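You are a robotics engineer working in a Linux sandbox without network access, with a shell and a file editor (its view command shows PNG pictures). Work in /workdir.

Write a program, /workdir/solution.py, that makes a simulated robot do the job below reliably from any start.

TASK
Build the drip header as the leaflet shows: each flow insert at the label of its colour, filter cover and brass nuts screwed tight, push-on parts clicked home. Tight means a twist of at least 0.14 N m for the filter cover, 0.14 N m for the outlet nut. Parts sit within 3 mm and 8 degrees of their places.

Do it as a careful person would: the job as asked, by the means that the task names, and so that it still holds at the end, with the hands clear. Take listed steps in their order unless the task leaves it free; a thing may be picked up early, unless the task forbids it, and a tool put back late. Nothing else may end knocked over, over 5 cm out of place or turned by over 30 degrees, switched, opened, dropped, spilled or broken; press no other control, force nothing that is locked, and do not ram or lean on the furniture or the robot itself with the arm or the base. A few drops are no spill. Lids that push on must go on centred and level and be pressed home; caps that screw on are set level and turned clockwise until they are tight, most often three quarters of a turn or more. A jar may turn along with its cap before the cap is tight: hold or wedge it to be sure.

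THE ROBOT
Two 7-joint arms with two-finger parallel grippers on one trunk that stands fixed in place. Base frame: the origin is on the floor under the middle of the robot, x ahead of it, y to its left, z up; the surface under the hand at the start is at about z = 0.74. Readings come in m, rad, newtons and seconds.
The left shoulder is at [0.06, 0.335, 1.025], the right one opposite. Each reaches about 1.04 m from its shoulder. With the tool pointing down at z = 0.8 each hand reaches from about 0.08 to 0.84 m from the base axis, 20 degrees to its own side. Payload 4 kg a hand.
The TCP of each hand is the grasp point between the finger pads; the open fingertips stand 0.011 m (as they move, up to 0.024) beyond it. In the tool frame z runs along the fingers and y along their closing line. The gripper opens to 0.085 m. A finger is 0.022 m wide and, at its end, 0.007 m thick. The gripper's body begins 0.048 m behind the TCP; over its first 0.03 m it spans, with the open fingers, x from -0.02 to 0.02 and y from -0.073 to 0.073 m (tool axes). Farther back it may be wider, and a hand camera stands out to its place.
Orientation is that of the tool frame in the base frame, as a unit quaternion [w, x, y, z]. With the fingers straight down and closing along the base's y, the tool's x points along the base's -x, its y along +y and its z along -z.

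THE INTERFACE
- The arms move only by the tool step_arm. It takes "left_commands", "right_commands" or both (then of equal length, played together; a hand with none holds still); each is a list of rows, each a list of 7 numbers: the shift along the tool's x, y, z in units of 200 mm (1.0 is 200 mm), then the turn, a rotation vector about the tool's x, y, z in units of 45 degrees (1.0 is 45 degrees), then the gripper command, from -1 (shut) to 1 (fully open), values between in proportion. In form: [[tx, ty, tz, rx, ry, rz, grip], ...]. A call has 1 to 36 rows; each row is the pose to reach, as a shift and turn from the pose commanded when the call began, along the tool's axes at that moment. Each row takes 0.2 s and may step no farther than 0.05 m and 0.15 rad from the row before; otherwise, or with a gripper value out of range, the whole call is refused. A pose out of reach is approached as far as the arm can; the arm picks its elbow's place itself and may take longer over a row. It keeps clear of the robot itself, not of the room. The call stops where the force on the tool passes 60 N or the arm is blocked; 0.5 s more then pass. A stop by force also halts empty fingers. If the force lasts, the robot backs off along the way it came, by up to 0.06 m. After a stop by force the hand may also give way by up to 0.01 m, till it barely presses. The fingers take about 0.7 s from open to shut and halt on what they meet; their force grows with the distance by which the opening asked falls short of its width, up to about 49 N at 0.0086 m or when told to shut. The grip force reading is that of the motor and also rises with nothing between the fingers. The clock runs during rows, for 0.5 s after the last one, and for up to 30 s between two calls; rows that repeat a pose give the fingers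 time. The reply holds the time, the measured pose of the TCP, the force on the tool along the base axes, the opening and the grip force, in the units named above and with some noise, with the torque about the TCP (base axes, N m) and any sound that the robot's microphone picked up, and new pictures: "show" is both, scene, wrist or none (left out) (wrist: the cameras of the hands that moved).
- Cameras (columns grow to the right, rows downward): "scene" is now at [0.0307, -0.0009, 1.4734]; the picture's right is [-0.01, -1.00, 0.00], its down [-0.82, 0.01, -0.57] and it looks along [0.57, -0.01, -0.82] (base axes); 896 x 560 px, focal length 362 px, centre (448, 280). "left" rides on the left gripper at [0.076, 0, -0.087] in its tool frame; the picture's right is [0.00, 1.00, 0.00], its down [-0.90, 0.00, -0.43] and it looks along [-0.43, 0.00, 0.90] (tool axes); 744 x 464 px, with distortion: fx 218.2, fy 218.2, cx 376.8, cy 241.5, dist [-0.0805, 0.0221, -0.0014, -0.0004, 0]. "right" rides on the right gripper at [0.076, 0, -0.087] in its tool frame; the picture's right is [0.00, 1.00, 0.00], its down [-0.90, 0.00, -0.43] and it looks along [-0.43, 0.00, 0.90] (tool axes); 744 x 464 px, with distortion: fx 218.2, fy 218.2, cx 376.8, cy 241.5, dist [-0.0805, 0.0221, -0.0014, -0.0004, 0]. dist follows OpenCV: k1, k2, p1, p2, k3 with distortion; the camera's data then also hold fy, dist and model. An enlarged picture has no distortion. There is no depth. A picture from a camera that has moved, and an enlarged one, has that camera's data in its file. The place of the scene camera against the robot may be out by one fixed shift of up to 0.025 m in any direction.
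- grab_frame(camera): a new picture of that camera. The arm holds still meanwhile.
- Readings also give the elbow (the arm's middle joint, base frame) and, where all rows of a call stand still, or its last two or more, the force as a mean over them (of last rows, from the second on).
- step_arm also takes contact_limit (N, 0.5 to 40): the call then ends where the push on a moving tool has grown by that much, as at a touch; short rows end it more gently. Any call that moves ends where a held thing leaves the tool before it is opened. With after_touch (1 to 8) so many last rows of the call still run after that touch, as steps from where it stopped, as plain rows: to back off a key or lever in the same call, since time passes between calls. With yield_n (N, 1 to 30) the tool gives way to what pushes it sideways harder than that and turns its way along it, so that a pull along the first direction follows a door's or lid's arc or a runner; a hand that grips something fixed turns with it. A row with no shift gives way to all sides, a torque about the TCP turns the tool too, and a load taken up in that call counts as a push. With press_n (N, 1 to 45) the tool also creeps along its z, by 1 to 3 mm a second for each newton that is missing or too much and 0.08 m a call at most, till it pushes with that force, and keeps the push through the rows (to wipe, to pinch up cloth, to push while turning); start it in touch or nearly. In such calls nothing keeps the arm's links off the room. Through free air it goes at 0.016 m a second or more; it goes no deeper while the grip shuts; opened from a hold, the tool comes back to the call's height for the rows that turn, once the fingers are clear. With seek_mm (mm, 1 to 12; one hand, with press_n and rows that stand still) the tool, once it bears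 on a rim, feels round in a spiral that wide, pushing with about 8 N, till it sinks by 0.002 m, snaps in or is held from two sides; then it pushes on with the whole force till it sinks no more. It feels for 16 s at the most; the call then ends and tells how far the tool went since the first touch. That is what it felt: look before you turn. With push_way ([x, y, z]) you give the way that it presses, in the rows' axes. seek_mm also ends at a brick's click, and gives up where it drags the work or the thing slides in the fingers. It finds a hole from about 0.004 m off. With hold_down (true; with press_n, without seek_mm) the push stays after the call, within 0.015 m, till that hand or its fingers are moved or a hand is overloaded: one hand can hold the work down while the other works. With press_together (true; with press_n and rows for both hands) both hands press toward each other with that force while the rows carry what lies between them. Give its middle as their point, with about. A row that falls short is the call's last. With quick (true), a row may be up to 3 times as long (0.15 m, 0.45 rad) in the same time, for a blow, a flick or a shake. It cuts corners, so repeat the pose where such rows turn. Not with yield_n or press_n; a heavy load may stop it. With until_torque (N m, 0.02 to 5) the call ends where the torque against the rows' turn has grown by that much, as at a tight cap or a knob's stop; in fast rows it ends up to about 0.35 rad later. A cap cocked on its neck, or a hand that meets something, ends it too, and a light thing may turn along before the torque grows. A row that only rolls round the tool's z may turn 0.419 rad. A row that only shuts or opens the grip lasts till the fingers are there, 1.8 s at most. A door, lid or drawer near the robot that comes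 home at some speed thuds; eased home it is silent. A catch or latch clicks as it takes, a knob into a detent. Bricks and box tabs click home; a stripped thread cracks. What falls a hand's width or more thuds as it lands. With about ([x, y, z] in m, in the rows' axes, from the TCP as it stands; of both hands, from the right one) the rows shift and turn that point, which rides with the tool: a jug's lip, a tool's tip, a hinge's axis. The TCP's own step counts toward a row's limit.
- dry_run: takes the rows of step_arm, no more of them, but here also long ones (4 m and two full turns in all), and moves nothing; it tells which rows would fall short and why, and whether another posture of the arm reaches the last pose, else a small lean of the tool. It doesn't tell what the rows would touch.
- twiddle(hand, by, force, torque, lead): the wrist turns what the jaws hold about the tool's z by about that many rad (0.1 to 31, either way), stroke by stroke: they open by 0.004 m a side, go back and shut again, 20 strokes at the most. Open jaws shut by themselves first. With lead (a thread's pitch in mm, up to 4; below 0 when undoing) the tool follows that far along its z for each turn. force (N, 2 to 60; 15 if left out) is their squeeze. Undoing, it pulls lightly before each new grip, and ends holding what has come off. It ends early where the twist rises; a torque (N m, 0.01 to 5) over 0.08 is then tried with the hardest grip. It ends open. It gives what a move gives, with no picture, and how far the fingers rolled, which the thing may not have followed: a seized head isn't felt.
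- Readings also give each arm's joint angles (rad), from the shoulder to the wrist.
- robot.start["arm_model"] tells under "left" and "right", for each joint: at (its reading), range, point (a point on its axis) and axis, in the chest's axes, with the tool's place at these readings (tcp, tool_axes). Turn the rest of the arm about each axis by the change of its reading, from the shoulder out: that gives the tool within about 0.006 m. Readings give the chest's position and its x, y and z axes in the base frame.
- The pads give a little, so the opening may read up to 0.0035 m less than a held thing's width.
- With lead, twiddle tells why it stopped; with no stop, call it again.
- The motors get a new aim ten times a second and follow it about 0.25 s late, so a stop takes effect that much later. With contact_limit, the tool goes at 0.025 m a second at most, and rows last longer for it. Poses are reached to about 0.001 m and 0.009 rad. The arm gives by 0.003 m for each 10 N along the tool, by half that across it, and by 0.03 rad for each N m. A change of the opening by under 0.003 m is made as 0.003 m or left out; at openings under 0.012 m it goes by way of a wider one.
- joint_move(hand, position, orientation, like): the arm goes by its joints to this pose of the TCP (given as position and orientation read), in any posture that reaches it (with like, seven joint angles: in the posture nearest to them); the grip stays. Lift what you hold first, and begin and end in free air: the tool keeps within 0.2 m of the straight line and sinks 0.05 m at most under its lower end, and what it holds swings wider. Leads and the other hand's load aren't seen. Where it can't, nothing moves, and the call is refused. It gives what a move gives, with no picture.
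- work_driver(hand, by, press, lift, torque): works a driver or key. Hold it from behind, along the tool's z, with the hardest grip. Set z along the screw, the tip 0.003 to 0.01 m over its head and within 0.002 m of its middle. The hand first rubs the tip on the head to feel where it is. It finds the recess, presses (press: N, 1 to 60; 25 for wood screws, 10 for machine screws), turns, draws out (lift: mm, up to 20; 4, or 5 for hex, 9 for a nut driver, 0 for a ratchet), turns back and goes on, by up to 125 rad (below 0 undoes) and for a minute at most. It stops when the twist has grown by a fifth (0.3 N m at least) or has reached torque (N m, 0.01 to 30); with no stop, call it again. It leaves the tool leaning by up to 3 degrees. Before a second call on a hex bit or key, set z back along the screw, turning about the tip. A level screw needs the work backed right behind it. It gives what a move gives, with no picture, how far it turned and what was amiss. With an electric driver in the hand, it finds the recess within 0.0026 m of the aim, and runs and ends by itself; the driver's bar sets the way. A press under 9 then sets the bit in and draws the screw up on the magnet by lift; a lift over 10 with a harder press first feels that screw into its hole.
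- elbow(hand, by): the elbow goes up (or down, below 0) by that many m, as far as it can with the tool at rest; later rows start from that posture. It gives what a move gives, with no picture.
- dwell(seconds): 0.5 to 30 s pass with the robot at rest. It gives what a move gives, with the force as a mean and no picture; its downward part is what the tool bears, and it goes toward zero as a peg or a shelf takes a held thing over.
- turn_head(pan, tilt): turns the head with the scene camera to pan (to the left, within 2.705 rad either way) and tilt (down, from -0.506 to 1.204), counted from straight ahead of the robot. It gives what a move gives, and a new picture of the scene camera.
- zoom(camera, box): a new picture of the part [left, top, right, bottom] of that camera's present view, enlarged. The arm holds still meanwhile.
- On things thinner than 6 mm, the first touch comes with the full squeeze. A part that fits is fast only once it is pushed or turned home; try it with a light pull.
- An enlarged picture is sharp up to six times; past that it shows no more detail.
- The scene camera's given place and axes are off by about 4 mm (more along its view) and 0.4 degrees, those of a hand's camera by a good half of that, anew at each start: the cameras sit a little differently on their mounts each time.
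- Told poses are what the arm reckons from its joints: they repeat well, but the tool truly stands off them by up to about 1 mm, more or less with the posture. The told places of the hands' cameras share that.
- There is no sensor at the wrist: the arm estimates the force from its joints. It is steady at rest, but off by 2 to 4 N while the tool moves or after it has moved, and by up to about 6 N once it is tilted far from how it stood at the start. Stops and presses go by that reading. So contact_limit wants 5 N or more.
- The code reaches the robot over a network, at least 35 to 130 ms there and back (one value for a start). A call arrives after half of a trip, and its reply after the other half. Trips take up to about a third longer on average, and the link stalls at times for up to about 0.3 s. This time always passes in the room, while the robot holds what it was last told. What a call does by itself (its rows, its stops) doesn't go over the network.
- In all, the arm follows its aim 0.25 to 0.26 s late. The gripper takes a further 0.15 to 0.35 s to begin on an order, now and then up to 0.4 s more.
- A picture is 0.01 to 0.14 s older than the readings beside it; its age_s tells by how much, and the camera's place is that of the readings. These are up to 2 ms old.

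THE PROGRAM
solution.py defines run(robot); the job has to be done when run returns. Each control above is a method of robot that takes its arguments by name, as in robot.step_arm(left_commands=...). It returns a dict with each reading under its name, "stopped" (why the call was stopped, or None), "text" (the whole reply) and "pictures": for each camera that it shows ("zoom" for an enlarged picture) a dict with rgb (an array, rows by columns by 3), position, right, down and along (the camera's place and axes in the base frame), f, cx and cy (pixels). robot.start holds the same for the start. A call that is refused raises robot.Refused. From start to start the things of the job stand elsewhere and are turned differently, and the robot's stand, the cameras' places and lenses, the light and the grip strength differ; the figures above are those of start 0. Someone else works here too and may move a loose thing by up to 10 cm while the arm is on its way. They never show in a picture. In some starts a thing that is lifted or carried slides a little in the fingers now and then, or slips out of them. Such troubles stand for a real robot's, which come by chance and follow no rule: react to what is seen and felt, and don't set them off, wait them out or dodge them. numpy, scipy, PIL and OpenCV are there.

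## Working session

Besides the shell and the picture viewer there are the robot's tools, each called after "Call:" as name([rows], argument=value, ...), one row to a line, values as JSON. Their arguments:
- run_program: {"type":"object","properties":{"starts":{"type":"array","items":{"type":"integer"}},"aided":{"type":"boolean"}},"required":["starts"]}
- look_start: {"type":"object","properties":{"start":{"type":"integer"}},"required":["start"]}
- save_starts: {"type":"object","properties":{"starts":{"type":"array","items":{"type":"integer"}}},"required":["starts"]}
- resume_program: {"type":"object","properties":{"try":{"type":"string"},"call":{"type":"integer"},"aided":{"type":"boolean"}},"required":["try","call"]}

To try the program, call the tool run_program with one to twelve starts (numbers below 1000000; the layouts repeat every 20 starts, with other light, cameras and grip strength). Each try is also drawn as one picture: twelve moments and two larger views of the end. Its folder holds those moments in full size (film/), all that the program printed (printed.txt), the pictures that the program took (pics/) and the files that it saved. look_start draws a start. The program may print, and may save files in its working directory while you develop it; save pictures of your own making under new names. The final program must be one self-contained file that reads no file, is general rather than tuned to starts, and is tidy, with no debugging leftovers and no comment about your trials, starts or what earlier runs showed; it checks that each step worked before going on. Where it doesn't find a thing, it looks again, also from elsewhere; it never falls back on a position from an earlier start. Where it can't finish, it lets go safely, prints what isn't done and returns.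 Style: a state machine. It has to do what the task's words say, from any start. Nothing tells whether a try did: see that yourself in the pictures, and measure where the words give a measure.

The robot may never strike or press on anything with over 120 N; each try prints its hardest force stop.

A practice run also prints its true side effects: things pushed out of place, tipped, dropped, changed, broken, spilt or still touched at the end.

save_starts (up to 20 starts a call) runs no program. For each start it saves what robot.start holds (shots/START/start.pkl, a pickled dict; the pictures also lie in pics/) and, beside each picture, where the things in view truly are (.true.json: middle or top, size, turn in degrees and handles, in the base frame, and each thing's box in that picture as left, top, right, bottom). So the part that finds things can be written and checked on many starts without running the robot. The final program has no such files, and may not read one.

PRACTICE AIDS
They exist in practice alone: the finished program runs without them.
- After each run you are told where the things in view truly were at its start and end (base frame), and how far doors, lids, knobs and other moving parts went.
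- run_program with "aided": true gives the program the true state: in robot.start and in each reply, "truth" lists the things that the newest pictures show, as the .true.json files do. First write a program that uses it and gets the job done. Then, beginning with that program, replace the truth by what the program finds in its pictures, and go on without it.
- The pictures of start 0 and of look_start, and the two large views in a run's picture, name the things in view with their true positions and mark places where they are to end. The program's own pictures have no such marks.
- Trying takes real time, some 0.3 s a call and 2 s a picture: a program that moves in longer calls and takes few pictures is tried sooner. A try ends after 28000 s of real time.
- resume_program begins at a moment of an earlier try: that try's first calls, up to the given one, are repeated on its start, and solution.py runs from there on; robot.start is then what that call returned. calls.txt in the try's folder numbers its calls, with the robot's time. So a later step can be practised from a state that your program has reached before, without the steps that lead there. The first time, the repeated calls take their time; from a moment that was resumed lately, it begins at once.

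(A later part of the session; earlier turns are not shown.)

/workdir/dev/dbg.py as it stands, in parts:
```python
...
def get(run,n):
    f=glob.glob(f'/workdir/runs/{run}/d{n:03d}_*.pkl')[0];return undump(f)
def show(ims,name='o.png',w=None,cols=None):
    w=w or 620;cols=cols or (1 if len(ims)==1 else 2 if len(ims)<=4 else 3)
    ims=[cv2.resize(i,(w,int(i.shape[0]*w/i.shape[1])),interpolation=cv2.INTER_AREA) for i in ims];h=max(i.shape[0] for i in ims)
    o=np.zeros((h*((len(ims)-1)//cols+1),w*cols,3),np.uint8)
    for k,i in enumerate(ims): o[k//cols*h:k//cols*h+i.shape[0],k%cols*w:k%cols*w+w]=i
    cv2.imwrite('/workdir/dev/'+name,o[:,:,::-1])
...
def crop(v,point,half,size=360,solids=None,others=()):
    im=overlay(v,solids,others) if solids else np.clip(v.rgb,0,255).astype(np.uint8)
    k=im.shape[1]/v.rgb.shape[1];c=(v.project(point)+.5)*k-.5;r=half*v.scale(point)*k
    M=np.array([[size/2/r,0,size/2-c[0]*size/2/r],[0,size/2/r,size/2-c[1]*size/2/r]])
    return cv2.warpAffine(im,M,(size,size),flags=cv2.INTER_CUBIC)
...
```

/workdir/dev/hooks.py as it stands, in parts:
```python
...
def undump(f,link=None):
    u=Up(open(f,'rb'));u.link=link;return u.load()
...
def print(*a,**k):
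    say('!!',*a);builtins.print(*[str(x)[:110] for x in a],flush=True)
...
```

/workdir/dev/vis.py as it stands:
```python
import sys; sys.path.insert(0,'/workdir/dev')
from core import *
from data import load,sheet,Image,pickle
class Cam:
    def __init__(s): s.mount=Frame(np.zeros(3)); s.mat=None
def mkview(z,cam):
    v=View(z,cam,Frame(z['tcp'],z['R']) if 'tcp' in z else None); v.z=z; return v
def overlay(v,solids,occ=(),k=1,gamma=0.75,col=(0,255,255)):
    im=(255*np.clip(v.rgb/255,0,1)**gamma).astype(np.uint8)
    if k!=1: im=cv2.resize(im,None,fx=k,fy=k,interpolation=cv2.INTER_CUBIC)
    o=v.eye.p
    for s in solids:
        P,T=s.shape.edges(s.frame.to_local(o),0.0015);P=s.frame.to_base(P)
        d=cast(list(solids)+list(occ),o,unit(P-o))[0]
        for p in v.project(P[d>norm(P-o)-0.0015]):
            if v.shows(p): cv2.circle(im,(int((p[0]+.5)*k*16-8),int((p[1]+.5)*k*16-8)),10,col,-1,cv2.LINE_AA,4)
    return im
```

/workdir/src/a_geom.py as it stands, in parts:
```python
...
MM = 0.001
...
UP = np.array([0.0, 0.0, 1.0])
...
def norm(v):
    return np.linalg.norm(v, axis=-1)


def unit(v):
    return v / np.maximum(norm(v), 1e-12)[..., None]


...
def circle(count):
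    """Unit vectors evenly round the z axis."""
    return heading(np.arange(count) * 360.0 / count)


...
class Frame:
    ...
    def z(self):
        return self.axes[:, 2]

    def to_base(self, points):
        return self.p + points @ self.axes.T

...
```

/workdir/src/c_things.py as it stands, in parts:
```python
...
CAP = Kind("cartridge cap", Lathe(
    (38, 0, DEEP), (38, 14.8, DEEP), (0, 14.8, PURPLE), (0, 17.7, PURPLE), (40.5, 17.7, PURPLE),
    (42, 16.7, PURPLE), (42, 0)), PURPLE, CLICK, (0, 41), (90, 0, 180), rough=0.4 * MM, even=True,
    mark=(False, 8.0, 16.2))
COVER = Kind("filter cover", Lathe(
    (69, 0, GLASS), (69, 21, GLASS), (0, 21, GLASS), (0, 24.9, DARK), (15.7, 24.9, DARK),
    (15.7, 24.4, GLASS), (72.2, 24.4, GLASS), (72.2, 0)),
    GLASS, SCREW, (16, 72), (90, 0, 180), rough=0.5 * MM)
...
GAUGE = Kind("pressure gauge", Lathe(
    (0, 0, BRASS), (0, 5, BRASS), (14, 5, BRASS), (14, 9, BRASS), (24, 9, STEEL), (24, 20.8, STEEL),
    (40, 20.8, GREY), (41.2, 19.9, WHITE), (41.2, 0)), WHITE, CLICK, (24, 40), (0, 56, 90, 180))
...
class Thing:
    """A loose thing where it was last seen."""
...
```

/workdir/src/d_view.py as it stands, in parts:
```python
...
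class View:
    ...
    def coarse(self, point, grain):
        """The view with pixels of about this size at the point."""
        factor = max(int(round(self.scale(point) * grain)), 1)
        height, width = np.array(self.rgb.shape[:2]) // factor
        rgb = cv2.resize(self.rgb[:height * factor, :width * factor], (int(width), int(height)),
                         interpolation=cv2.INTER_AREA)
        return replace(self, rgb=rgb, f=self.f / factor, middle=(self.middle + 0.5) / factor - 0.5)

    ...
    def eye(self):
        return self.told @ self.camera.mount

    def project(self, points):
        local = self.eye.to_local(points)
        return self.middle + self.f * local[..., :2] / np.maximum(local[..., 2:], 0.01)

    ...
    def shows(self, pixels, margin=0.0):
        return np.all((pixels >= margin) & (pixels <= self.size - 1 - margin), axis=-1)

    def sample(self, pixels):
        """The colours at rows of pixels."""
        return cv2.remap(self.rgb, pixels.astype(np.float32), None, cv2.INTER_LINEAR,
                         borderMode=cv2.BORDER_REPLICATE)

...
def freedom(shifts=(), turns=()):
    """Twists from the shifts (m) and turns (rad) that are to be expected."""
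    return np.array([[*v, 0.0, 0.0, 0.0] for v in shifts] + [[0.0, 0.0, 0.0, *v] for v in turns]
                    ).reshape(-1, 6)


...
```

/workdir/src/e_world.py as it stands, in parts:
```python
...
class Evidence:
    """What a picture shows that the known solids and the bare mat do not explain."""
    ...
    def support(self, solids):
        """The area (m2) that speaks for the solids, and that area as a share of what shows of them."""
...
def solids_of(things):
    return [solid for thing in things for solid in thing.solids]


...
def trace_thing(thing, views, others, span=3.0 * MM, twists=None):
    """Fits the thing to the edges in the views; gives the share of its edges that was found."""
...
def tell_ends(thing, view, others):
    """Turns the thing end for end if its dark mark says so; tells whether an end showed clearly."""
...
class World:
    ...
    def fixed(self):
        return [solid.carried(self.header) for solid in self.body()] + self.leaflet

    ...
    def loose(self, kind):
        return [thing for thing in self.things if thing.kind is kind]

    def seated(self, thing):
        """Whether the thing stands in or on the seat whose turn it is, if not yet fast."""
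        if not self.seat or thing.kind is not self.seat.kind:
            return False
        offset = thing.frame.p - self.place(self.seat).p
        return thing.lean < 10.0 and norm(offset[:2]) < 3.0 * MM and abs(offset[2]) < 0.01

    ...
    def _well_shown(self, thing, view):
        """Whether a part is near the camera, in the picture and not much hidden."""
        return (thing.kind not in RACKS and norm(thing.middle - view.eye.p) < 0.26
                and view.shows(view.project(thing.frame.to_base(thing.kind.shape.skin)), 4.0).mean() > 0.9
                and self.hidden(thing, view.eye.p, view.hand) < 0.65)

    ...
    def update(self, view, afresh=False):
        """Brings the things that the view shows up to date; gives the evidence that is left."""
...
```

```bash
cd /workdir && cat dev/dbg.py; cat src/d_view.py
```

```text
import sys,glob; sys.path.insert(0,'/workdir/dev')
from vis import *
OPT={}
exec(open('/workdir/dev/hooks.py').read());print=builtins.print
def get(run,n):
    f=glob.glob(f'/workdir/runs/{run}/d{n:03d}_*.pkl')[0];return undump(f)
def show(ims,name='o.png',w=None,cols=None):
    w=w or 620;cols=cols or (1 if len(ims)==1 else 2 if len(ims)<=4 else 3)
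    ims=[cv2.resize(i,(w,int(i.shape[0]*w/i.shape[1])),interpolation=cv2.INTER_AREA) for i in ims];h=max(i.shape[0] for i in ims)
    o=np.zeros((h*((len(ims)-1)//cols+1),w*cols,3),np.uint8)
    for k,i in enumerate(ims): o[k//cols*h:k//cols*h+i.shape[0],k%cols*w:k%cols*w+w]=i
    cv2.imwrite('/workdir/dev/'+name,o[:,:,::-1])
def pic(run,n,redo=True):
    d=get(run,n);W,T,v=d[:3]
    if isinstance(d[3],bool):
        if redo: W.update(v,d[3])
        im=overlay(v,[t.solid for t in W.things],W.fixed())
        if d[3]: im=im[130:900,100:1700].copy()
    else: im=overlay(v,[(d[4] if isinstance(d[4],Thing) else d[3]).solid],W.fixed()+v.hand)
    cv2.putText(im,f'{run} #{n}',(5,20),0,.6,(255,255,255),2);return im
if __name__=='__main__':
    run=None;ims=[]
    for a in sys.argv[1:]:
        if '_' in a: run=a if a.endswith('/') else a;continue
        ims.append(pic(run,int(a)))
    show(ims,w=1500 if len(ims)==1 and ims[0].shape[1]>1000 else 744 if len(ims)<=2 else 560)
def crop(v,point,half,size=360,solids=None,others=()):
    im=overlay(v,solids,others) if solids else np.clip(v.rgb,0,255).astype(np.uint8)
    k=im.shape[1]/v.rgb.shape[1];c=(v.project(point)+.5)*k-.5;r=half*v.scale(point)*k
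    M=np.array([[size/2/r,0,size/2-c[0]*size/2/r],[0,size/2/r,size/2-c[1]*size/2/r]])
    return cv2.warpAffine(im,M,(size,size),flags=cv2.INTER_CUBIC)
class Rob:
    def __init__(s,run): s.start=pickle.load(open(f'/workdir/runs/{run}/start.pkl','rb'))
def setpose(a,P):
    x,y,z,w=Rotation.from_matrix(P.axes).as_quat();a.link.last={**a.link.last,a.name+'_position':P.p+a.offset,a.name+'_orientation':[w,x,y,z]};a.aim=P
def state(run,name):
    L=Link(Rob(run));job,n=undump(glob.glob(f'/workdir/runs/{run}/s{name}*.pkl')[0],L)
    for a in job.arms: setpose(a,a.aim)
    return job


# ---------------------------------------------------------------- pictures

MAT_RGB = np.array([107.0, 130.0, 115.0])
# For each colour one or more clusters: middle and spread of (ln r/g, ln b/g, ln brightness).
SHADES = {
    MAT: [(-0.17, -0.12, -0.1, 0.03, 0.03, 0.2), (-0.15, -0.11, -0.6, 0.04, 0.04, 0.3)],
    WOOD: [(0.19, -0.36, 0.2, 0.04, 0.06, 0.3), (0.15, -0.4, -0.5, 0.07, 0.1, 0.4)],
    DARK: [(-0.03, 0.01, -0.85, 0.04, 0.05, 0.32)],
    BLACK: [(-0.03, 0.01, -0.85, 0.04, 0.05, 0.32), (-0.06, -0.07, -1.5, 0.045, 0.06, 0.3)],
    HOLE: [(-0.04, 0.04, -1.5, 0.05, 0.06, 0.4)],
    DEEP: [(0.42, 0.58, -0.8, 0.1, 0.15, 0.3), (0.55, -1.0, -0.8, 0.2, 0.3, 0.5)],
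    WHITE: [(-0.01, -0.04, 0.5, 0.03, 0.045, 0.16), (-0.03, -0.07, -0.05, 0.035, 0.045, 0.25)],
    GLASS: [(-0.05, -0.025, 0.15, 0.03, 0.03, 0.15), (-0.1, -0.06, 0.0, 0.025, 0.025, 0.14)],
    GREY: [(-0.04, -0.03, -0.15, 0.05, 0.06, 0.35)],
    STEEL: [(-0.14, -0.08, -0.3, 0.035, 0.04, 0.25), (-0.02, -0.02, 0.2, 0.05, 0.07, 0.35)],
    BRASS: [(0.2, -0.78, 0.05, 0.06, 0.14, 0.4), (0.35, -1.1, -0.2, 0.1, 0.25, 0.45),
            (0.08, -0.45, 0.6, 0.05, 0.16, 0.15), (0.06, -0.85, -0.45, 0.08, 0.2, 0.35)],
    RED: [(0.93, -0.07, 0.05, 0.16, 0.07, 0.38)],
    PURPLE: [(0.41, 0.65, 0.03, 0.06, 0.1, 0.28)],
    BLUE: [(-0.43, 0.52, 0.05, 0.1, 0.11, 0.38)],
    YELLOW: [(0.13, -1.2, 0.3, 0.05, 0.26, 0.3)],
    GREEN: [(-0.65, -0.44, -0.1, 0.13, 0.09, 0.35)],
    ORANGE: [(0.63, -0.6, 0.3, 0.09, 0.18, 0.35)]}
ANY_COLOUR = -3.0


def shade(rgb):
    """The ratios of red and blue to green and the brightness against the mat's, as logarithms."""
    red, green, blue = np.moveaxis(np.log(rgb + 8.0), -1, 0)
    return np.stack([red - green, blue - green, np.maximum(np.maximum(red, green), blue) - 4.93], -1)


def likeness(shades, colour):
    """The log likelihood of the shades under this colour."""
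    best = None
    for cluster in np.array(SHADES[colour], np.float32):
        misfit = np.square((shades - cluster[:3]) / cluster[3:]) @ np.ones(3, np.float32)
        value = -np.log(cluster[3:].prod() * 16.0) - 5.5 * np.log1p(misfit / 8.0)
        best = value if best is None else np.maximum(best, value)
    return best


def joined(tiles):
    """One picture from equally enlarged tiles that a camera took from one place."""
    middles = np.array([[tile["cx"], tile["cy"]] for tile in tiles])
    corners = np.round(middles.max(axis=0) - middles).astype(int)
    height, width = tiles[0]["rgb"].shape[:2]
    rgb = np.zeros((corners[:, 1].max() + height, corners[:, 0].max() + width, 3), np.uint8)
    for tile, (left, top) in zip(tiles, corners):
        rgb[top:top + height, left:left + width] = tile["rgb"]
    return {**tiles[0], "rgb": rgb, "cx": middles[:, 0].max(), "cy": middles[:, 1].max()}


def camera_frame(picture):
    axes = np.array([picture[k] for k in ("right", "down", "along")], float).T
    return Frame(np.array(picture["position"], float), Rotation.from_matrix(axes).as_matrix())


class Camera:
    """What is known of one camera: its error on the mount, and how it sees the green mat."""

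    def __init__(self):
        self.mount = Frame(np.zeros(3))
        self.mat = MAT_RGB

    def balanced(self, rgb):
        """The picture in the colours that it would have if the mat looked as usual."""
        pixels = rgb[::4, ::4].reshape(-1, 3).astype(np.float32)
        red, blue, light = shade(pixels).T
        green = (red < -0.07) & (red > -0.5) & (red + blue < -0.14) & (blue > -0.35) & (light > -0.7)
        if green.mean() > 0.2:
            self.mat = np.median(pixels[green & (light >= np.median(light[green]))], axis=0)
        return rgb * (MAT_RGB / self.mat).astype(np.float32)


@dataclass(eq=False)
class View:
    """An enlarged picture, the camera's place as it was told, and the hand that is in the way."""
    rgb: np.ndarray
    f: float
    middle: np.ndarray
    told: Frame
    camera: Camera
    hand: list = field(default_factory=list)

    @staticmethod
    def of(picture, camera, hand=()):
        return View(camera.balanced(picture["rgb"]), picture["f"],
                    np.array([picture["cx"], picture["cy"]]) - 0.5, camera_frame(picture), camera, list(hand))

    def coarse(self, point, grain):
        """The view with pixels of about this size at the point."""
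        factor = max(int(round(self.scale(point) * grain)), 1)
        height, width = np.array(self.rgb.shape[:2]) // factor
        rgb = cv2.resize(self.rgb[:height * factor, :width * factor], (int(width), int(height)),
                         interpolation=cv2.INTER_AREA)
        return replace(self, rgb=rgb, f=self.f / factor, middle=(self.middle + 0.5) / factor - 0.5)

    def cut(self, window):
        return replace(self, rgb=self.rgb[window], middle=self.middle - [window[1].start, window[0].start])

    @property
    def size(self):
        return np.array(self.rgb.shape[1::-1])

    @property
    def eye(self):
        return self.told @ self.camera.mount

    def project(self, points):
        local = self.eye.to_local(points)
        return self.middle + self.f * local[..., :2] / np.maximum(local[..., 2:], 0.01)

    def scale(self, points):
        """Pixels to the metre at these points."""
        return self.f / np.maximum(self.eye.to_local(points)[..., 2], 0.01)

    def rays(self, pixels):
        level = (pixels - self.middle) / self.f
        return unit(np.concatenate([level, np.ones_like(level[..., :1])], -1) @ self.eye.axes.T)

    def on_level(self, pixels, z):
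        """Where the pixels' rays meet this height."""
        rays = self.rays(pixels)
        return self.eye.p + rays * (z - self.eye.p[2]) / np.minimum(rays[..., 2:], -0.05)

    def shows(self, pixels, margin=0.0):
        return np.all((pixels >= margin) & (pixels <= self.size - 1 - margin), axis=-1)

    def sample(self, pixels):
        """The colours at rows of pixels."""
        return cv2.remap(self.rgb, pixels.astype(np.float32), None, cv2.INTER_LINEAR,
                         borderMode=cv2.BORDER_REPLICATE)

    def window(self, points, margin=0):
        """The rows and columns of the picture that hold these points."""
        pixels = self.project(points)
        low = np.clip(np.floor(pixels.min(axis=0)) - margin, 0, self.size).astype(int)
        high = np.clip(np.ceil(pixels.max(axis=0)) + margin + 1, 0, self.size).astype(int)
        return np.s_[low[1]:high[1], low[0]:high[0]]

    def pixels(self, window):
        return np.moveaxis(np.mgrid[window][::-1], 0, -1).astype(float)

    def inside(self, corners):
        """Which pixels look at a level convex polygon, or at what stands on it."""
        step = 8
        rows, columns = self.rgb.shape[:2]
        points = self.on_level(self.pixels(np.s_[0:rows:step, 0:columns:step]) + step / 2.0, corners[0, 2])
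        depth = cv2.resize(within(corners, points), None, fx=step, fy=step)
        return depth[:rows, :columns] > 0.005

    def outline(self, solid, window):
        """The depth and colour (-1: none) that a solid gives to a window of the picture."""
        pixels = self.pixels(window)
        depth, face = solid.cast(self.eye.p, self.rays(pixels.reshape(-1, 2)))
        colour = np.where(np.isfinite(depth), solid.shape.colours[face], -1)
        return depth.reshape(pixels.shape[:2]), colour.reshape(pixels.shape[:2])

    def draw(self, solids):
        """The depth and colour (-1: none) that the solids give to the whole picture."""
        depths, colours = np.full(self.size[::-1], np.inf), np.full(self.size[::-1], -1)
        for solid in solids:
            window = self.window(solid.corners)
            if depths[window].size:
                depth, colour = self.outline(solid, window)
                front = depth < depths[window]
                depths[window][front], colours[window][front] = depth[front], colour[front]
        return depths, colours


# ---------------------------------------------------------------- fitting solids to edges

class Trace:
    """The visible edges of some solids, each point with the picture's edges that cross its normal."""

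    def __init__(self, view, solids, others, span, spacing, near=None):
        self.view, origin = view, view.eye.p
        points, tangents, owner = self._edge_points(solids, spacing)
        keep = view.shows(view.project(points), 3.0)
        if near is not None:
            keep &= norm(points - near[0]) < near[1]
        points, tangents, owner = points[keep], tangents[keep], owner[keep]
        side = 0.3 * MM * unit(np.cross(points - origin, tangents))
        both = np.vstack([points + side, points - side]) - origin
        depth, which, face, colour = (
            values.reshape(2, -1) for values in cast([*solids, *others, *view.hand], origin, unit(both)))
        inner, index = np.argmin(np.where(which == owner, depth, np.inf), axis=0), np.arange(len(owner))
        keep = ((depth.min(axis=0) > norm(points - origin) - 4.0 * MM) & (which[inner, index] == owner)
                & ((which[0] != which[1]) | (face[0] != face[1])))
        self.source = np.flatnonzero(keep)
        self.points = points[keep]
        self.pixels = view.project(self.points)
        along = unit(view.project(self.points + 1e-4 * tangents[keep]) - self.pixels)
        outward = view.project(self.points + side[keep] * (2 * inner[keep, None] - 1)) - self.pixels
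        self.normals = along[:, ::-1] * [1.0, -1.0]
        self.normals *= np.sign(dot(self.normals, outward))[:, None]
        self.scale = view.scale(self.points)
        inside, beyond = colour[inner, index][keep], np.maximum(colour[1 - inner, index][keep], MAT)
        self.telling = inside != beyond
        self.offsets = self.strength = np.zeros((0, 1))
        if len(self.points):
            self._measure(along, inside, beyond, int(span * self.scale.mean()) + 6)

    def _edge_points(self, solids, spacing):
        lists = [[np.zeros((0, 3)), np.zeros((0, 3)), np.zeros(0, int)]]
        for k, solid in enumerate(solids):
            if solid.exact:
                points, tangents = solid.shape.edges(solid.frame.to_local(self.view.eye.p), spacing)
                lists.append([solid.frame.to_base(points), tangents @ solid.frame.axes.T,
                              np.full(len(points), k)])
        return [np.concatenate(column) for column in zip(*lists)]

    def _measure(self, along, inside, beyond, reach):
        steps = np.arange(-reach, reach + 1)
        line = self.pixels[:, None] + steps[:, None] * self.normals[:, None]
        rgb = np.mean([self.view.sample(line + k * along[:, None]) for k in (-1.0, 0.0, 1.0)], axis=0)
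        shades, own, other = shade(rgb), np.zeros(line.shape[:2]), np.zeros(line.shape[:2])
        for colour in set(inside) | set(beyond):
            own[inside == colour] = likeness(shades[inside == colour], colour)
            other[beyond == colour] = likeness(shades[beyond == colour], colour)
        within = 1.0 / (1.0 + np.exp(other - own) + np.exp(ANY_COLOUR - own))
        agreement = (within[:, :-6] + within[:, 1:-5]) * (2.0 - within[:, 5:-1] - within[:, 6:]) / 4.0
        slope = norm(rgb[:, 2:] - rgb[:, :-2])
        before, peak, after = slope[:, 1:-3], slope[:, 2:-2], slope[:, 3:-1]
        contrast = peak ** 2 / (peak ** 2 + (6.0 + 0.06 * norm(rgb[:, 3:-3])) ** 2)
        self.strength = (contrast * np.where(self.telling[:, None], 0.1 + 0.9 * agreement, 0.2)
                         * ((peak > before) & (peak >= after) & self.view.shows(line[:, 3:-3])))
        bend = np.minimum(before - 2.0 * peak + after, -1e-6)
        self.offsets = steps[3:-3] + np.clip(0.5 * (before - after) / bend, -0.5, 0.5)

    def rates(self, twists, about):
        """How fast each point moves along its normal, in pixels, with each twist (shift, turn)."""
        motion = twists[:, None, :3] + np.cross(twists[:, None, 3:], self.points - about)
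        return dot(self.view.project(self.points + 1e-3 * motion) - self.pixels, self.normals).T * 1e3

    def pull(self, moved, width):
        """Where the picture's edges near the moved points lie, and how firmly each point is held."""
        width = np.maximum(width * self.scale, 0.8)[:, None]
        weights = self.strength * np.exp(-0.5 * ((self.offsets - moved[:, None]) / width) ** 2)
        total = weights.sum(axis=1)
        return dot(weights, self.offsets) / (total + 1e-9), np.minimum(total, 1.0)


def freedom(shifts=(), turns=()):
    """Twists from the shifts (m) and turns (rad) that are to be expected."""
    return np.array([[*v, 0.0, 0.0, 0.0] for v in shifts] + [[0.0, 0.0, 0.0, *v] for v in turns]
                    ).reshape(-1, 6)


def fit(solids, frame, twists, views, others=(), span=3.0 * MM, near=None, mount=freedom(),
        spacing=1.5 * MM, rough=0.25 * MM):
    """Moves a body of solids by the twists until its edges lie on those of the pictures.

    Twists in `mount` also move the views' camera on its mount. Gives the body's new frame and
    the share of its edges that was found.
    """
    camera, count = views[0].camera, len(twists)
    x = np.zeros(count + len(mount))
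    about = near[0] if near else frame.to_base(np.mean([solid.ball[0] for solid in solids], axis=0))
    start, first_mount, found = frame, camera.mount, 0.0
    for reach in np.maximum([span, span / 3.0, MM], 2.5 * rough):
        placed = [solid.carried(frame) for solid in solids]
        traces = [Trace(view, placed, others, reach, spacing, near) for view in views]
        traces = [trace for trace in traces if len(trace.points)]
        if sum(trace.telling.sum() for trace in traces) < 10:
            return start, 0.0
        rates = np.vstack([np.hstack([
            trace.rates(twists, about),
            -trace.rates((mount.reshape(-1, 3) @ trace.view.eye.axes.T).reshape(-1, 6),
                         trace.view.eye.p)]) for trace in traces])
        splits, step = np.cumsum([len(trace.points) for trace in traces])[:-1], np.zeros_like(x)
        for width in np.geomspace(reach / 2.0, rough, 10):
            target, hold = np.hstack([trace.pull(moved, width) for trace, moved
                                      in zip(traces, np.split(rates @ step, splits))])
            weighted = rates.T * hold / (1.5 + (width * traces[0].scale.mean()) ** 2)
            step = np.linalg.solve(weighted @ rates + np.eye(len(x)), weighted @ target - x)
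        x += step
        move, slip = x[:count] @ twists, x[count:] @ mount
        frame = start.turned(move[3:], about).shifted(move[:3])
        camera.mount = first_mount @ Frame(slip[:3], turn(slip[3:]))
        found = np.mean(hold[np.concatenate([trace.telling for trace in traces])] > 0.25)
    return frame, found
```

```bash
cd /workdir && export OMP_NUM_THREADS=1 OPENBLAS_NUM_THREADS=1 && python3 dev/dbg.py 018_start14 73 74 78 018_start18 9 10 11 018_start5 16 18 19
```

```text
(no output)
```

View /workdir/dev/o.png

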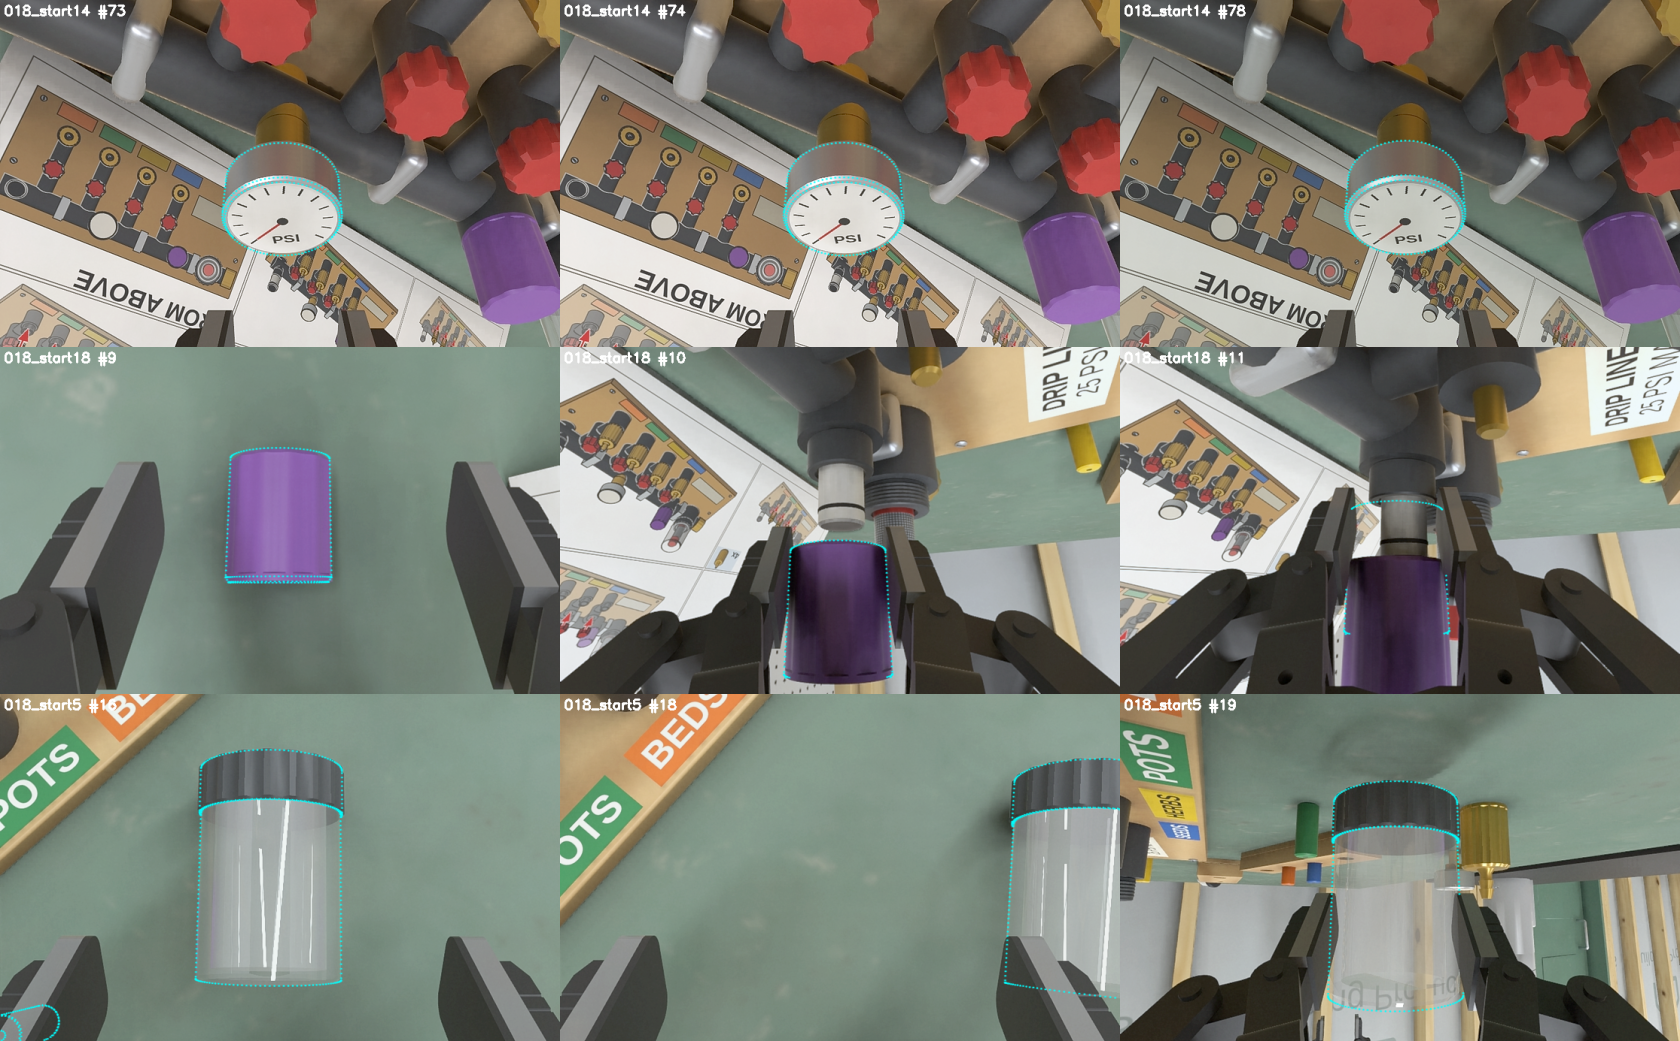

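```bash
cd /workdir && export OMP_NUM_THREADS=1 OPENBLAS_NUM_THREADS=1 && sed -n 120,175p src/e_world.py && cat dev/seatstat.py
```

```text
def trace_thing(thing, views, others, span=3.0 * MM, twists=None):
    """Fits the thing to the edges in the views; gives the share of its edges that was found."""
    twists = thing_freedom(thing) if twists is None else twists
    near = [solid for solid in others if norm(solid.ball[0] - thing.middle) < solid.ball[1] + 0.15]
    thing.frame, found = fit(thing.kind.solids, thing.frame, twists, views, near,
                             span, spacing=(1.2 if thing.kind.leans else 2.5) * MM,
                             rough=thing.kind.rough)
    return found


def tell_ends(thing, view, others):
    """Turns the thing end for end if its dark mark says so; tells whether an end showed clearly."""
    kind, toward = thing.kind, unit(view.eye.p - thing.middle)
    marked_top, inner, outer = kind.mark
    top_shows = toward @ thing.frame.z > 0.0
    rings = thing.frame.to_base(MM * np.array([inner, outer])[:, None, None] * circle(24)
                                + kind.height * top_shows * UP)
    runs = rings.reshape(-1, 3) - view.eye.p
    hidden = cast([*others, *view.hand], view.eye.p, unit(runs))[0] < norm(runs) - 2.0 * MM
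    if abs(toward @ thing.frame.z) < 0.3 or hidden.mean() > 0.3:
        return False
    middle, rim = np.median(view.sample(view.project(rings)).max(axis=-1), axis=1)
    if (middle < 0.76 * rim) != (top_shows == marked_top):
        thing.turn_over()
    return not 0.68 * rim < middle < 0.84 * rim


def keep_ends(thing, earlier):
    """A thing that has not moved has its ends where they were known to be."""
    for other in earlier:
        if (other.sure and not thing.sure and other.kind is thing.kind
                and norm(other.middle - thing.middle) < 4.0 * MM and abs(other.frame.z @ thing.frame.z) > 0.95):
            thing.sure = True
            if other.frame.z @ thing.frame.z < 0.0:
                thing.turn_over()


class World:
    """What is known of the header, the leaflet and the loose things."""

    def __init__(self):
        self.header, self.labels = None, ()
        self.seats, self.things = [], []
        self.leaflet, self.mat = [], None

    # ------------------------------------------------------------ what stands where

    @property
    def seat(self):
        """The seat whose turn it is."""
        return next((seat for seat in self.seats if not seat.done), None)

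    def place(self, seat):
        return self.header @ seat.foot
from dbg import *
import glob,sys
from collections import defaultdict
R=defaultdict(list)
for run in sys.argv[1:]:
  for f in sorted(glob.glob(f'/workdir/runs/{run}/d*_insp.pkl')):
    W,T,v,t,p=undump(f)
    cur=W.seat;k=W.seats.index(cur)
    hdr=p@cur.foot.inverse;W.header=hdr
    W.things=[x for x in W.things if not W.seated(x,cur)]
    for j,s in enumerate(W.seats):
        if j<k: continue
        if j==k+1: cur.done=True
        th=Thing(s.kind,W.place(s))
        if j>k and (not W._well_shown(th,v) or any(o is not s and not o.done and norm(o.foot.p-s.foot.p)<MM and W.seats.index(o)<j for o in W.seats)): continue
        fo=trace_thing(th,[v],W.solids(),7*MM,freedom([5*MM*UP]))
        cv=v.coarse(th.middle,MM);sh=Evidence(cv,W.solids()).support(th.solids)[1]
        R[s.kind.name.split()[-1],j==k].append((fo,sh,(th.frame.p[2]-W.place(s).p[2])/MM,f[14:-9]))
for key in sorted(R):
    a=np.array([r[:3] for r in R[key]]);o=np.argsort(a[:,0]*(1 if key[1] else -1))[:3]
    print(key,len(a),'found',np.percentile(a[:,0],[0,10,50,90,100]),'share',np.percentile(a[:,1],[0,50,100]),[R[key][i][3][4:] for i in o[:2]])
```

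```bash
cd /workdir && export OMP_NUM_THREADS=1 OPENBLAS_NUM_THREADS=1 && cat > dev/t1.py <<'E'
from dbg import *
ims=[]
for n in (8,9,12,13):
    d=get('018_start18',n);W,T,v=d[:3]
    before=[(t.frame.z.round(2),t.sure) for t in W.loose(CAP)]
    W.update(v,d[3]);t=W.loose(CAP)[0]
    print(n,before,t.frame.z.round(2),t.sure,[ (x.get('name'),x) for x in (T or []) if 'cap' in x.get('name','')][:1])
    ims.append(crop(v,t.middle,0.05,420))
show(ims,w=420,cols=4)
E
cd dev && python3 t1.py
```

```text
8 [(array([-0.2 , -0.98, -0.04]), True)] [-0.23 -0.97  0.01] True [('cartridge cap', {'name': 'cartridge cap', 'centre': [0.741, 0.314, 0.757], 'size': [0.036, 0.034, 0.042], 'yaw': 166.0, 'tilt': 90, 'foot_top_z': [0.74, 0.774]})]
9 [(array([-0.23, -0.97,  0.01]), True)] [-0.23 -0.97 -0.01] True [('cartridge cap', {'name': 'cartridge cap', 'centre': [0.741, 0.314, 0.757], 'size': [0.036, 0.034, 0.042], 'yaw': 166.0, 'tilt': 90, 'foot_top_z': [0.74, 0.774]})]
12 [(array([-0.24, -0.97,  0.  ]), True)] [-0.2  -0.98 -0.05] True [('cartridge cap', {'name': 'cartridge cap', 'centre': [0.733, 0.295, 0.757], 'size': [0.036, 0.034, 0.042], 'yaw': 166.0, 'tilt': 90, 'foot_top_z': [0.74, 0.774]})]
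13 [(array([-0.2 , -0.98, -0.05]), True)] [-0.25 -0.97  0.01] True [('cartridge cap', {'name': 'cartridge cap', 'centre': [0.733, 0.295, 0.757], 'size': [0.036, 0.034, 0.042], 'yaw': 166.0, 'tilt': 90, 'foot_top_z': [0.74, 0.774]})]
```

View /workdir/dev/o.png

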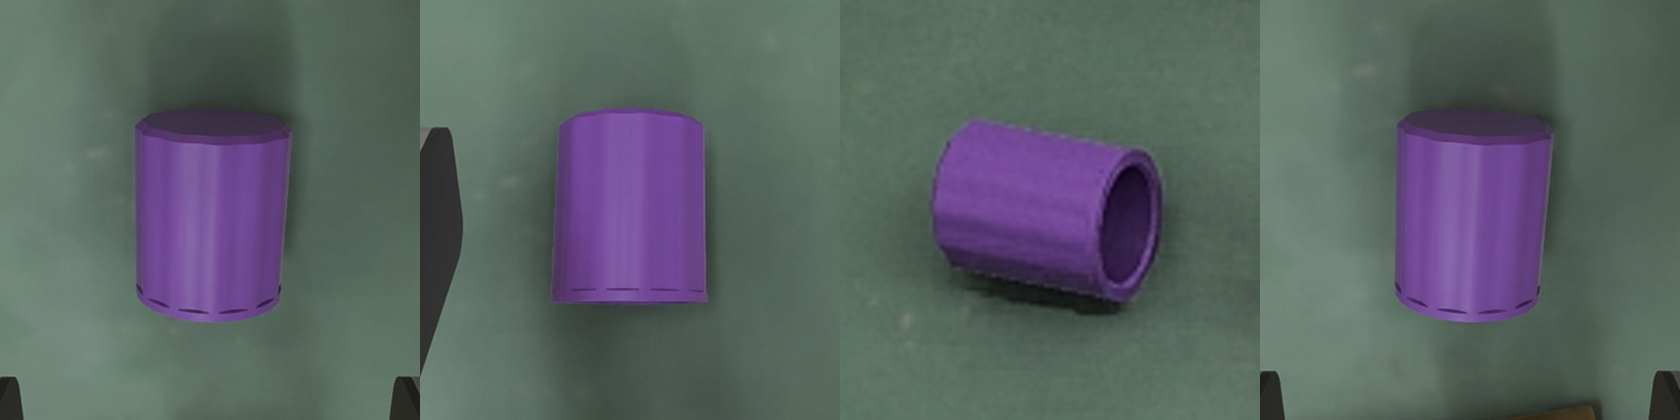

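```bash
cd /workdir && export OMP_NUM_THREADS=1 OPENBLAS_NUM_THREADS=1 && grep -n "update #[1-9] \|update #1[0-6] " runs/018_start18/log.txt | cut -c1-150; cat > dev/t1.py <<'E'
from dbg import *
import dbg,vis
G=tell_ends.__globals__
def te(thing, view, others):
    kind, toward = thing.kind, unit(view.eye.p - thing.middle)
    marked_top, inner, outer = kind.mark
    top_shows = toward @ thing.frame.z > 0.0
    rings = thing.frame.to_base(MM * np.array([inner, outer])[:, None, None] * circle(24)+ kind.height * top_shows * UP)
    middle, rim = np.median(view.sample(view.project(rings)).max(axis=-1), axis=1)
    z0=thing.frame.z.round(2)
    r=old(thing,view,others)
    if kind is CAP: print('   ',z0,'cos %.2f'%(toward @ z0),'mid %.0f rim %.0f'%(middle,rim),r,thing.frame.z.round(2), 'dist %.2f'%norm(view.eye.p - thing.middle))
    return r
old=G['tell_ends'];G['tell_ends']=te
ims=[]
for f in sorted(glob.glob('/workdir/runs/018_start18/d0[01]*_upd.pkl')):
    d=undump(f);W,T,v=d[:3]
    if not W.seats or W.seats[2].done: continue
    print(f[-12:])
    W.update(v,d[3]);t=W.loose(CAP)[0]
    print('  ->',t.frame.z.round(2),t.sure)
    if t.seen_in is v: ims.append(crop(v,t.middle,0.05,280,[t.solid]))
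show(ims,w=280,cols=6)
E
cd dev && python3 t1.py
```

```text
3:[42 87s]   update #1 0 -> 20
4:[44 101s]   update #2 20 -> 20
11:[71 142s]   update #5 19 -> 19
18:[97 189s]   update #8 18 -> 18
19:[99 196s]   update #9 18 -> 18
32:[143 280s]   update #12 18 -> 18 lost ['cartridge cap'] new ['cartridge cap[732. 294. 758.]l93']
33:[145 297s]   update #13 18 -> 18
37:[167 342s]   update #15 18 -> 18
38:[170 352s]   update #16 18 -> 18
d001_upd.pkl
    [-0.2  -0.98 -0.04] cos 0.39 mid 69 rim 80 True [-0.2  -0.98 -0.04] dist 1.05
  -> [-0.2  -0.98 -0.04] True
d002_upd.pkl
  -> [-0.2  -0.98 -0.04] True
d005_upd.pkl
  -> [-0.2  -0.98 -0.04] True
d008_upd.pkl
    [ 0.23  0.97 -0.01] cos 0.29 mid 67 rim 76 False [ 0.23  0.97 -0.01] dist 0.18
    [-0.24 -0.97  0.01] cos -0.29 mid 68 rim 75 False [-0.24 -0.97  0.01] dist 0.18
  -> [-0.23 -0.97  0.01] True
d009_upd.pkl
    [0.23 0.97 0.01] cos -0.11 mid 97 rim 89 False [0.23 0.97 0.01] dist 0.21
    [-0.24 -0.97  0.07] cos 0.19 mid 69 rim 78 False [-0.24 -0.97  0.07] dist 0.21
  -> [-0.23 -0.97 -0.01] True
d012_upd.pkl
    [-0.2  -0.98 -0.05] cos 0.37 mid 68 rim 68 True [-0.2  -0.98 -0.05] dist 1.04
    [-0.24 -0.97 -0.01] cos 0.43 mid 153 rim 127 True [-0.24 -0.97 -0.01] dist 1.05
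  -> [-0.2  -0.98 -0.05] True
d013_upd.pkl
    [ 0.25  0.97 -0.01] cos 0.29 mid 70 rim 75 False [ 0.25  0.97 -0.01] dist 0.18
    [-0.25 -0.97  0.04] cos -0.26 mid 70 rim 79 False [-0.25 -0.97  0.04] dist 0.18
  -> [-0.25 -0.97  0.01] True
d015_upd.pkl
    [ 0.7  -0.72 -0.01] cos -0.86 mid 24 rim 66 True [ 0.7  -0.72 -0.01] dist 0.18
    [-0.7   0.72  0.01] cos 0.86 mid 26 rim 66 True [ 0.7  -0.72 -0.01] dist 0.18
  -> [ 0.7  -0.72 -0.01] True
d016_upd.pkl
    [ 0.7  -0.71 -0.02] cos 0.81 mid 78 rim 80 True [ 0.7  -0.71 -0.02] dist 0.18
    [ 0.7  -0.71 -0.02] cos 0.81 mid 78 rim 80 True [ 0.7  -0.71 -0.02] dist 0.18
  -> [ 0.7  -0.71 -0.02] True
```

View /workdir/dev/o.png

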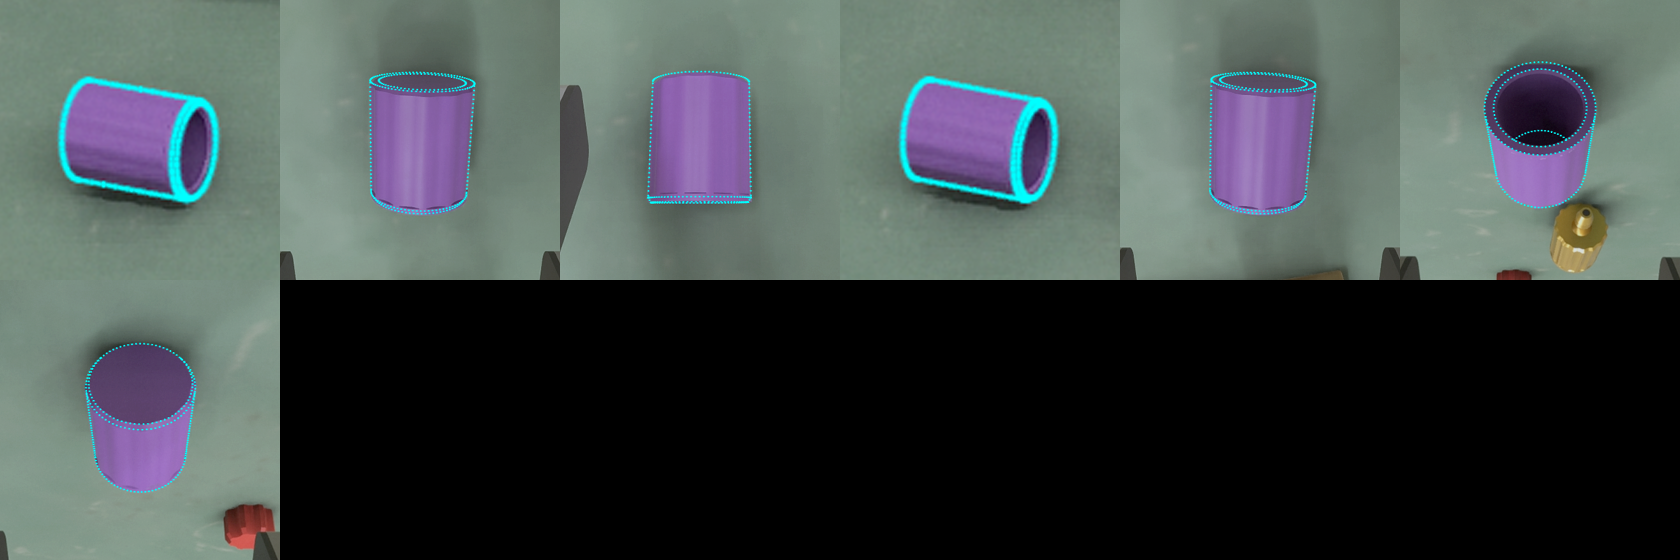

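```bash
cd /workdir && export OMP_NUM_THREADS=1 OPENBLAS_NUM_THREADS=1 && cat > dev/t2.py <<'E'
from dbg import *
R=[]
def ratio(thing, view, others):
    kind, toward = thing.kind, unit(view.eye.p - thing.middle)
    marked_top, inner, outer = kind.mark
    top_shows = toward @ thing.frame.z > 0.0
    rings = thing.frame.to_base(MM * np.array([inner, outer])[:, None, None] * circle(24)+ kind.height * top_shows * UP)
    middle, rim = np.median(view.sample(view.project(rings)).max(axis=-1), axis=1)
    return abs(toward@thing.frame.z),middle/rim,norm(view.eye.p-thing.middle),top_shows==marked_top
for run in sorted(glob.glob('/workdir/runs/01[5678]_*')):
  fs=sorted(glob.glob(run+'/d*_upd.pkl'))
  for f,g in zip(fs,fs[1:]):
    if int(f[-11:-8])>24: break
    d=undump(f);W,T,v=d[:3]
    if not W.seats or W.seats[2].done: break
    W2=undump(g)[0]
    for t in W2.loose(CAP):
        if v.shows(v.project(t.middle),30) and (d[3] or W._well_shown(t,v)) and any(norm(u.middle-t.middle)<.004 for u in W.loose(CAP)+[t]*d[3]):
            trace_thing(t,[v],W.fixed());R.append((*ratio(t,v,[]),run[-11:],f[-11:-8]))
for far in (0,1):
  for dark in (0,1):
    print('far',far,'should be dark',dark,' '.join('%.2f:%.2f'%r[:2] for r in sorted(R) if (r[2]>.5)==far and r[3]==dark and r[0]>.25))
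E
cd dev && timeout 550 python3 t2.py
```

```text
far 0 should be dark 0 0.26:1.01 0.27:0.97 0.28:0.96 0.31:1.00 0.62:0.99 0.62:0.99 0.62:1.00 0.62:1.01 0.81:1.00
far 0 should be dark 1 0.26:0.91 0.29:0.96 0.33:0.74 0.60:0.55 0.79:0.56 0.80:0.51 0.82:0.51 0.86:0.37
far 1 should be dark 0 0.27:0.85 0.27:0.84 0.28:0.86 0.35:1.00 0.39:0.87 0.40:1.01 0.41:1.04 0.41:1.04 0.49:1.02 0.53:1.06 0.59:0.82 0.72:1.11 0.72:1.11
far 1 should be dark 1 0.38:0.73 0.39:0.73 0.46:0.62 0.50:0.48 0.50:0.48 0.50:0.48 0.53:0.63 0.56:0.50
```

```bash
cd /workdir && export OMP_NUM_THREADS=1 OPENBLAS_NUM_THREADS=1 && cat > dev/t3.py <<'E'
from dbg import *
from collections import defaultdict
R=defaultdict(list)
for f in sorted(glob.glob('/workdir/runs/01[78]_*/d*_insp.pkl')):
    import pickletools
    W,T,v,t,p=undump(f)
    cur=W.seat
    if cur.kind not in (GAUGE,COVER): continue
    th=Thing(cur.kind,p)
    others = W.fixed() + solids_of(o for o in W.things if not W.seated(o))
    fo=trace_thing(th,[v],others,7*MM,freedom([5*MM*UP]))
    sh=Evidence(v.coarse(th.middle,MM),others).support(th.solids)[1]
    late=W.seats[-1].done
    R[cur.kind.name,late].append((round(fo,2),round(sh,2),round((th.frame.p[2]-p.p[2])/MM,1)))
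for k in R: print(k,' '.join('%.2f/%.2f/%.1f'%r for r in R[k]))
E
cd dev && timeout 570 python3 t3.py
```

```text
('filter cover', False) 0.26/0.01/-0.4 0.36/0.10/0.4 0.38/0.01/-0.1 0.42/-0.02/-0.8 0.64/0.25/-0.7 0.57/0.21/-0.6 0.57/0.32/-0.7 0.15/-0.25/-0.3 0.61/0.20/-0.1 0.53/0.10/-0.7 0.42/0.03/-0.8 0.73/0.32/-0.8 0.36/-0.03/-0.2 0.48/0.02/-0.8 0.70/0.34/-0.7 0.68/0.34/-0.8 0.23/-0.05/0.8 0.35/-0.00/-0.2 0.37/0.01/-0.2 0.29/-0.03/-0.2 0.32/-0.12/-0.1 0.15/-0.23/-0.5
('pressure gauge', False) 0.34/0.68/-0.3 0.78/0.81/-0.2 0.46/0.27/-0.3 0.52/0.83/-0.3 0.63/0.76/-0.2 0.45/0.71/-0.5 0.43/0.70/-0.3 0.61/0.69/-0.3 0.44/0.61/-0.2 0.40/0.33/-0.1 0.52/0.55/-0.3 0.45/0.47/-0.3 0.53/0.88/-0.5 0.79/0.84/-0.2 0.40/0.53/-0.3 0.45/0.75/-0.4 0.63/0.72/-0.3 0.45/0.71/-0.3 0.43/0.70/-0.2
('filter cover', True) 0.70/0.23/-0.5 0.44/-0.05/-0.5 0.29/-0.02/-0.3 0.41/0.23/-1.1 0.24/-0.13/-0.4 0.44/0.01/-0.5 0.37/0.23/-1.2 0.50/0.24/-0.2 0.48/0.26/-0.0 0.52/0.26/-0.6 0.12/-0.20/2.8 0.58/0.19/-0.1
('pressure gauge', True) 0.44/0.18/-0.3 0.44/0.15/-0.3 0.40/0.28/-0.1 0.35/-0.01/-0.3 0.39/-0.00/-0.3 0.46/-0.01/-0.4 0.48/0.44/-0.3 0.38/0.33/-0.4 0.47/0.50/-0.2 0.42/0.74/-0.6 0.36/-0.09/-0.3
```

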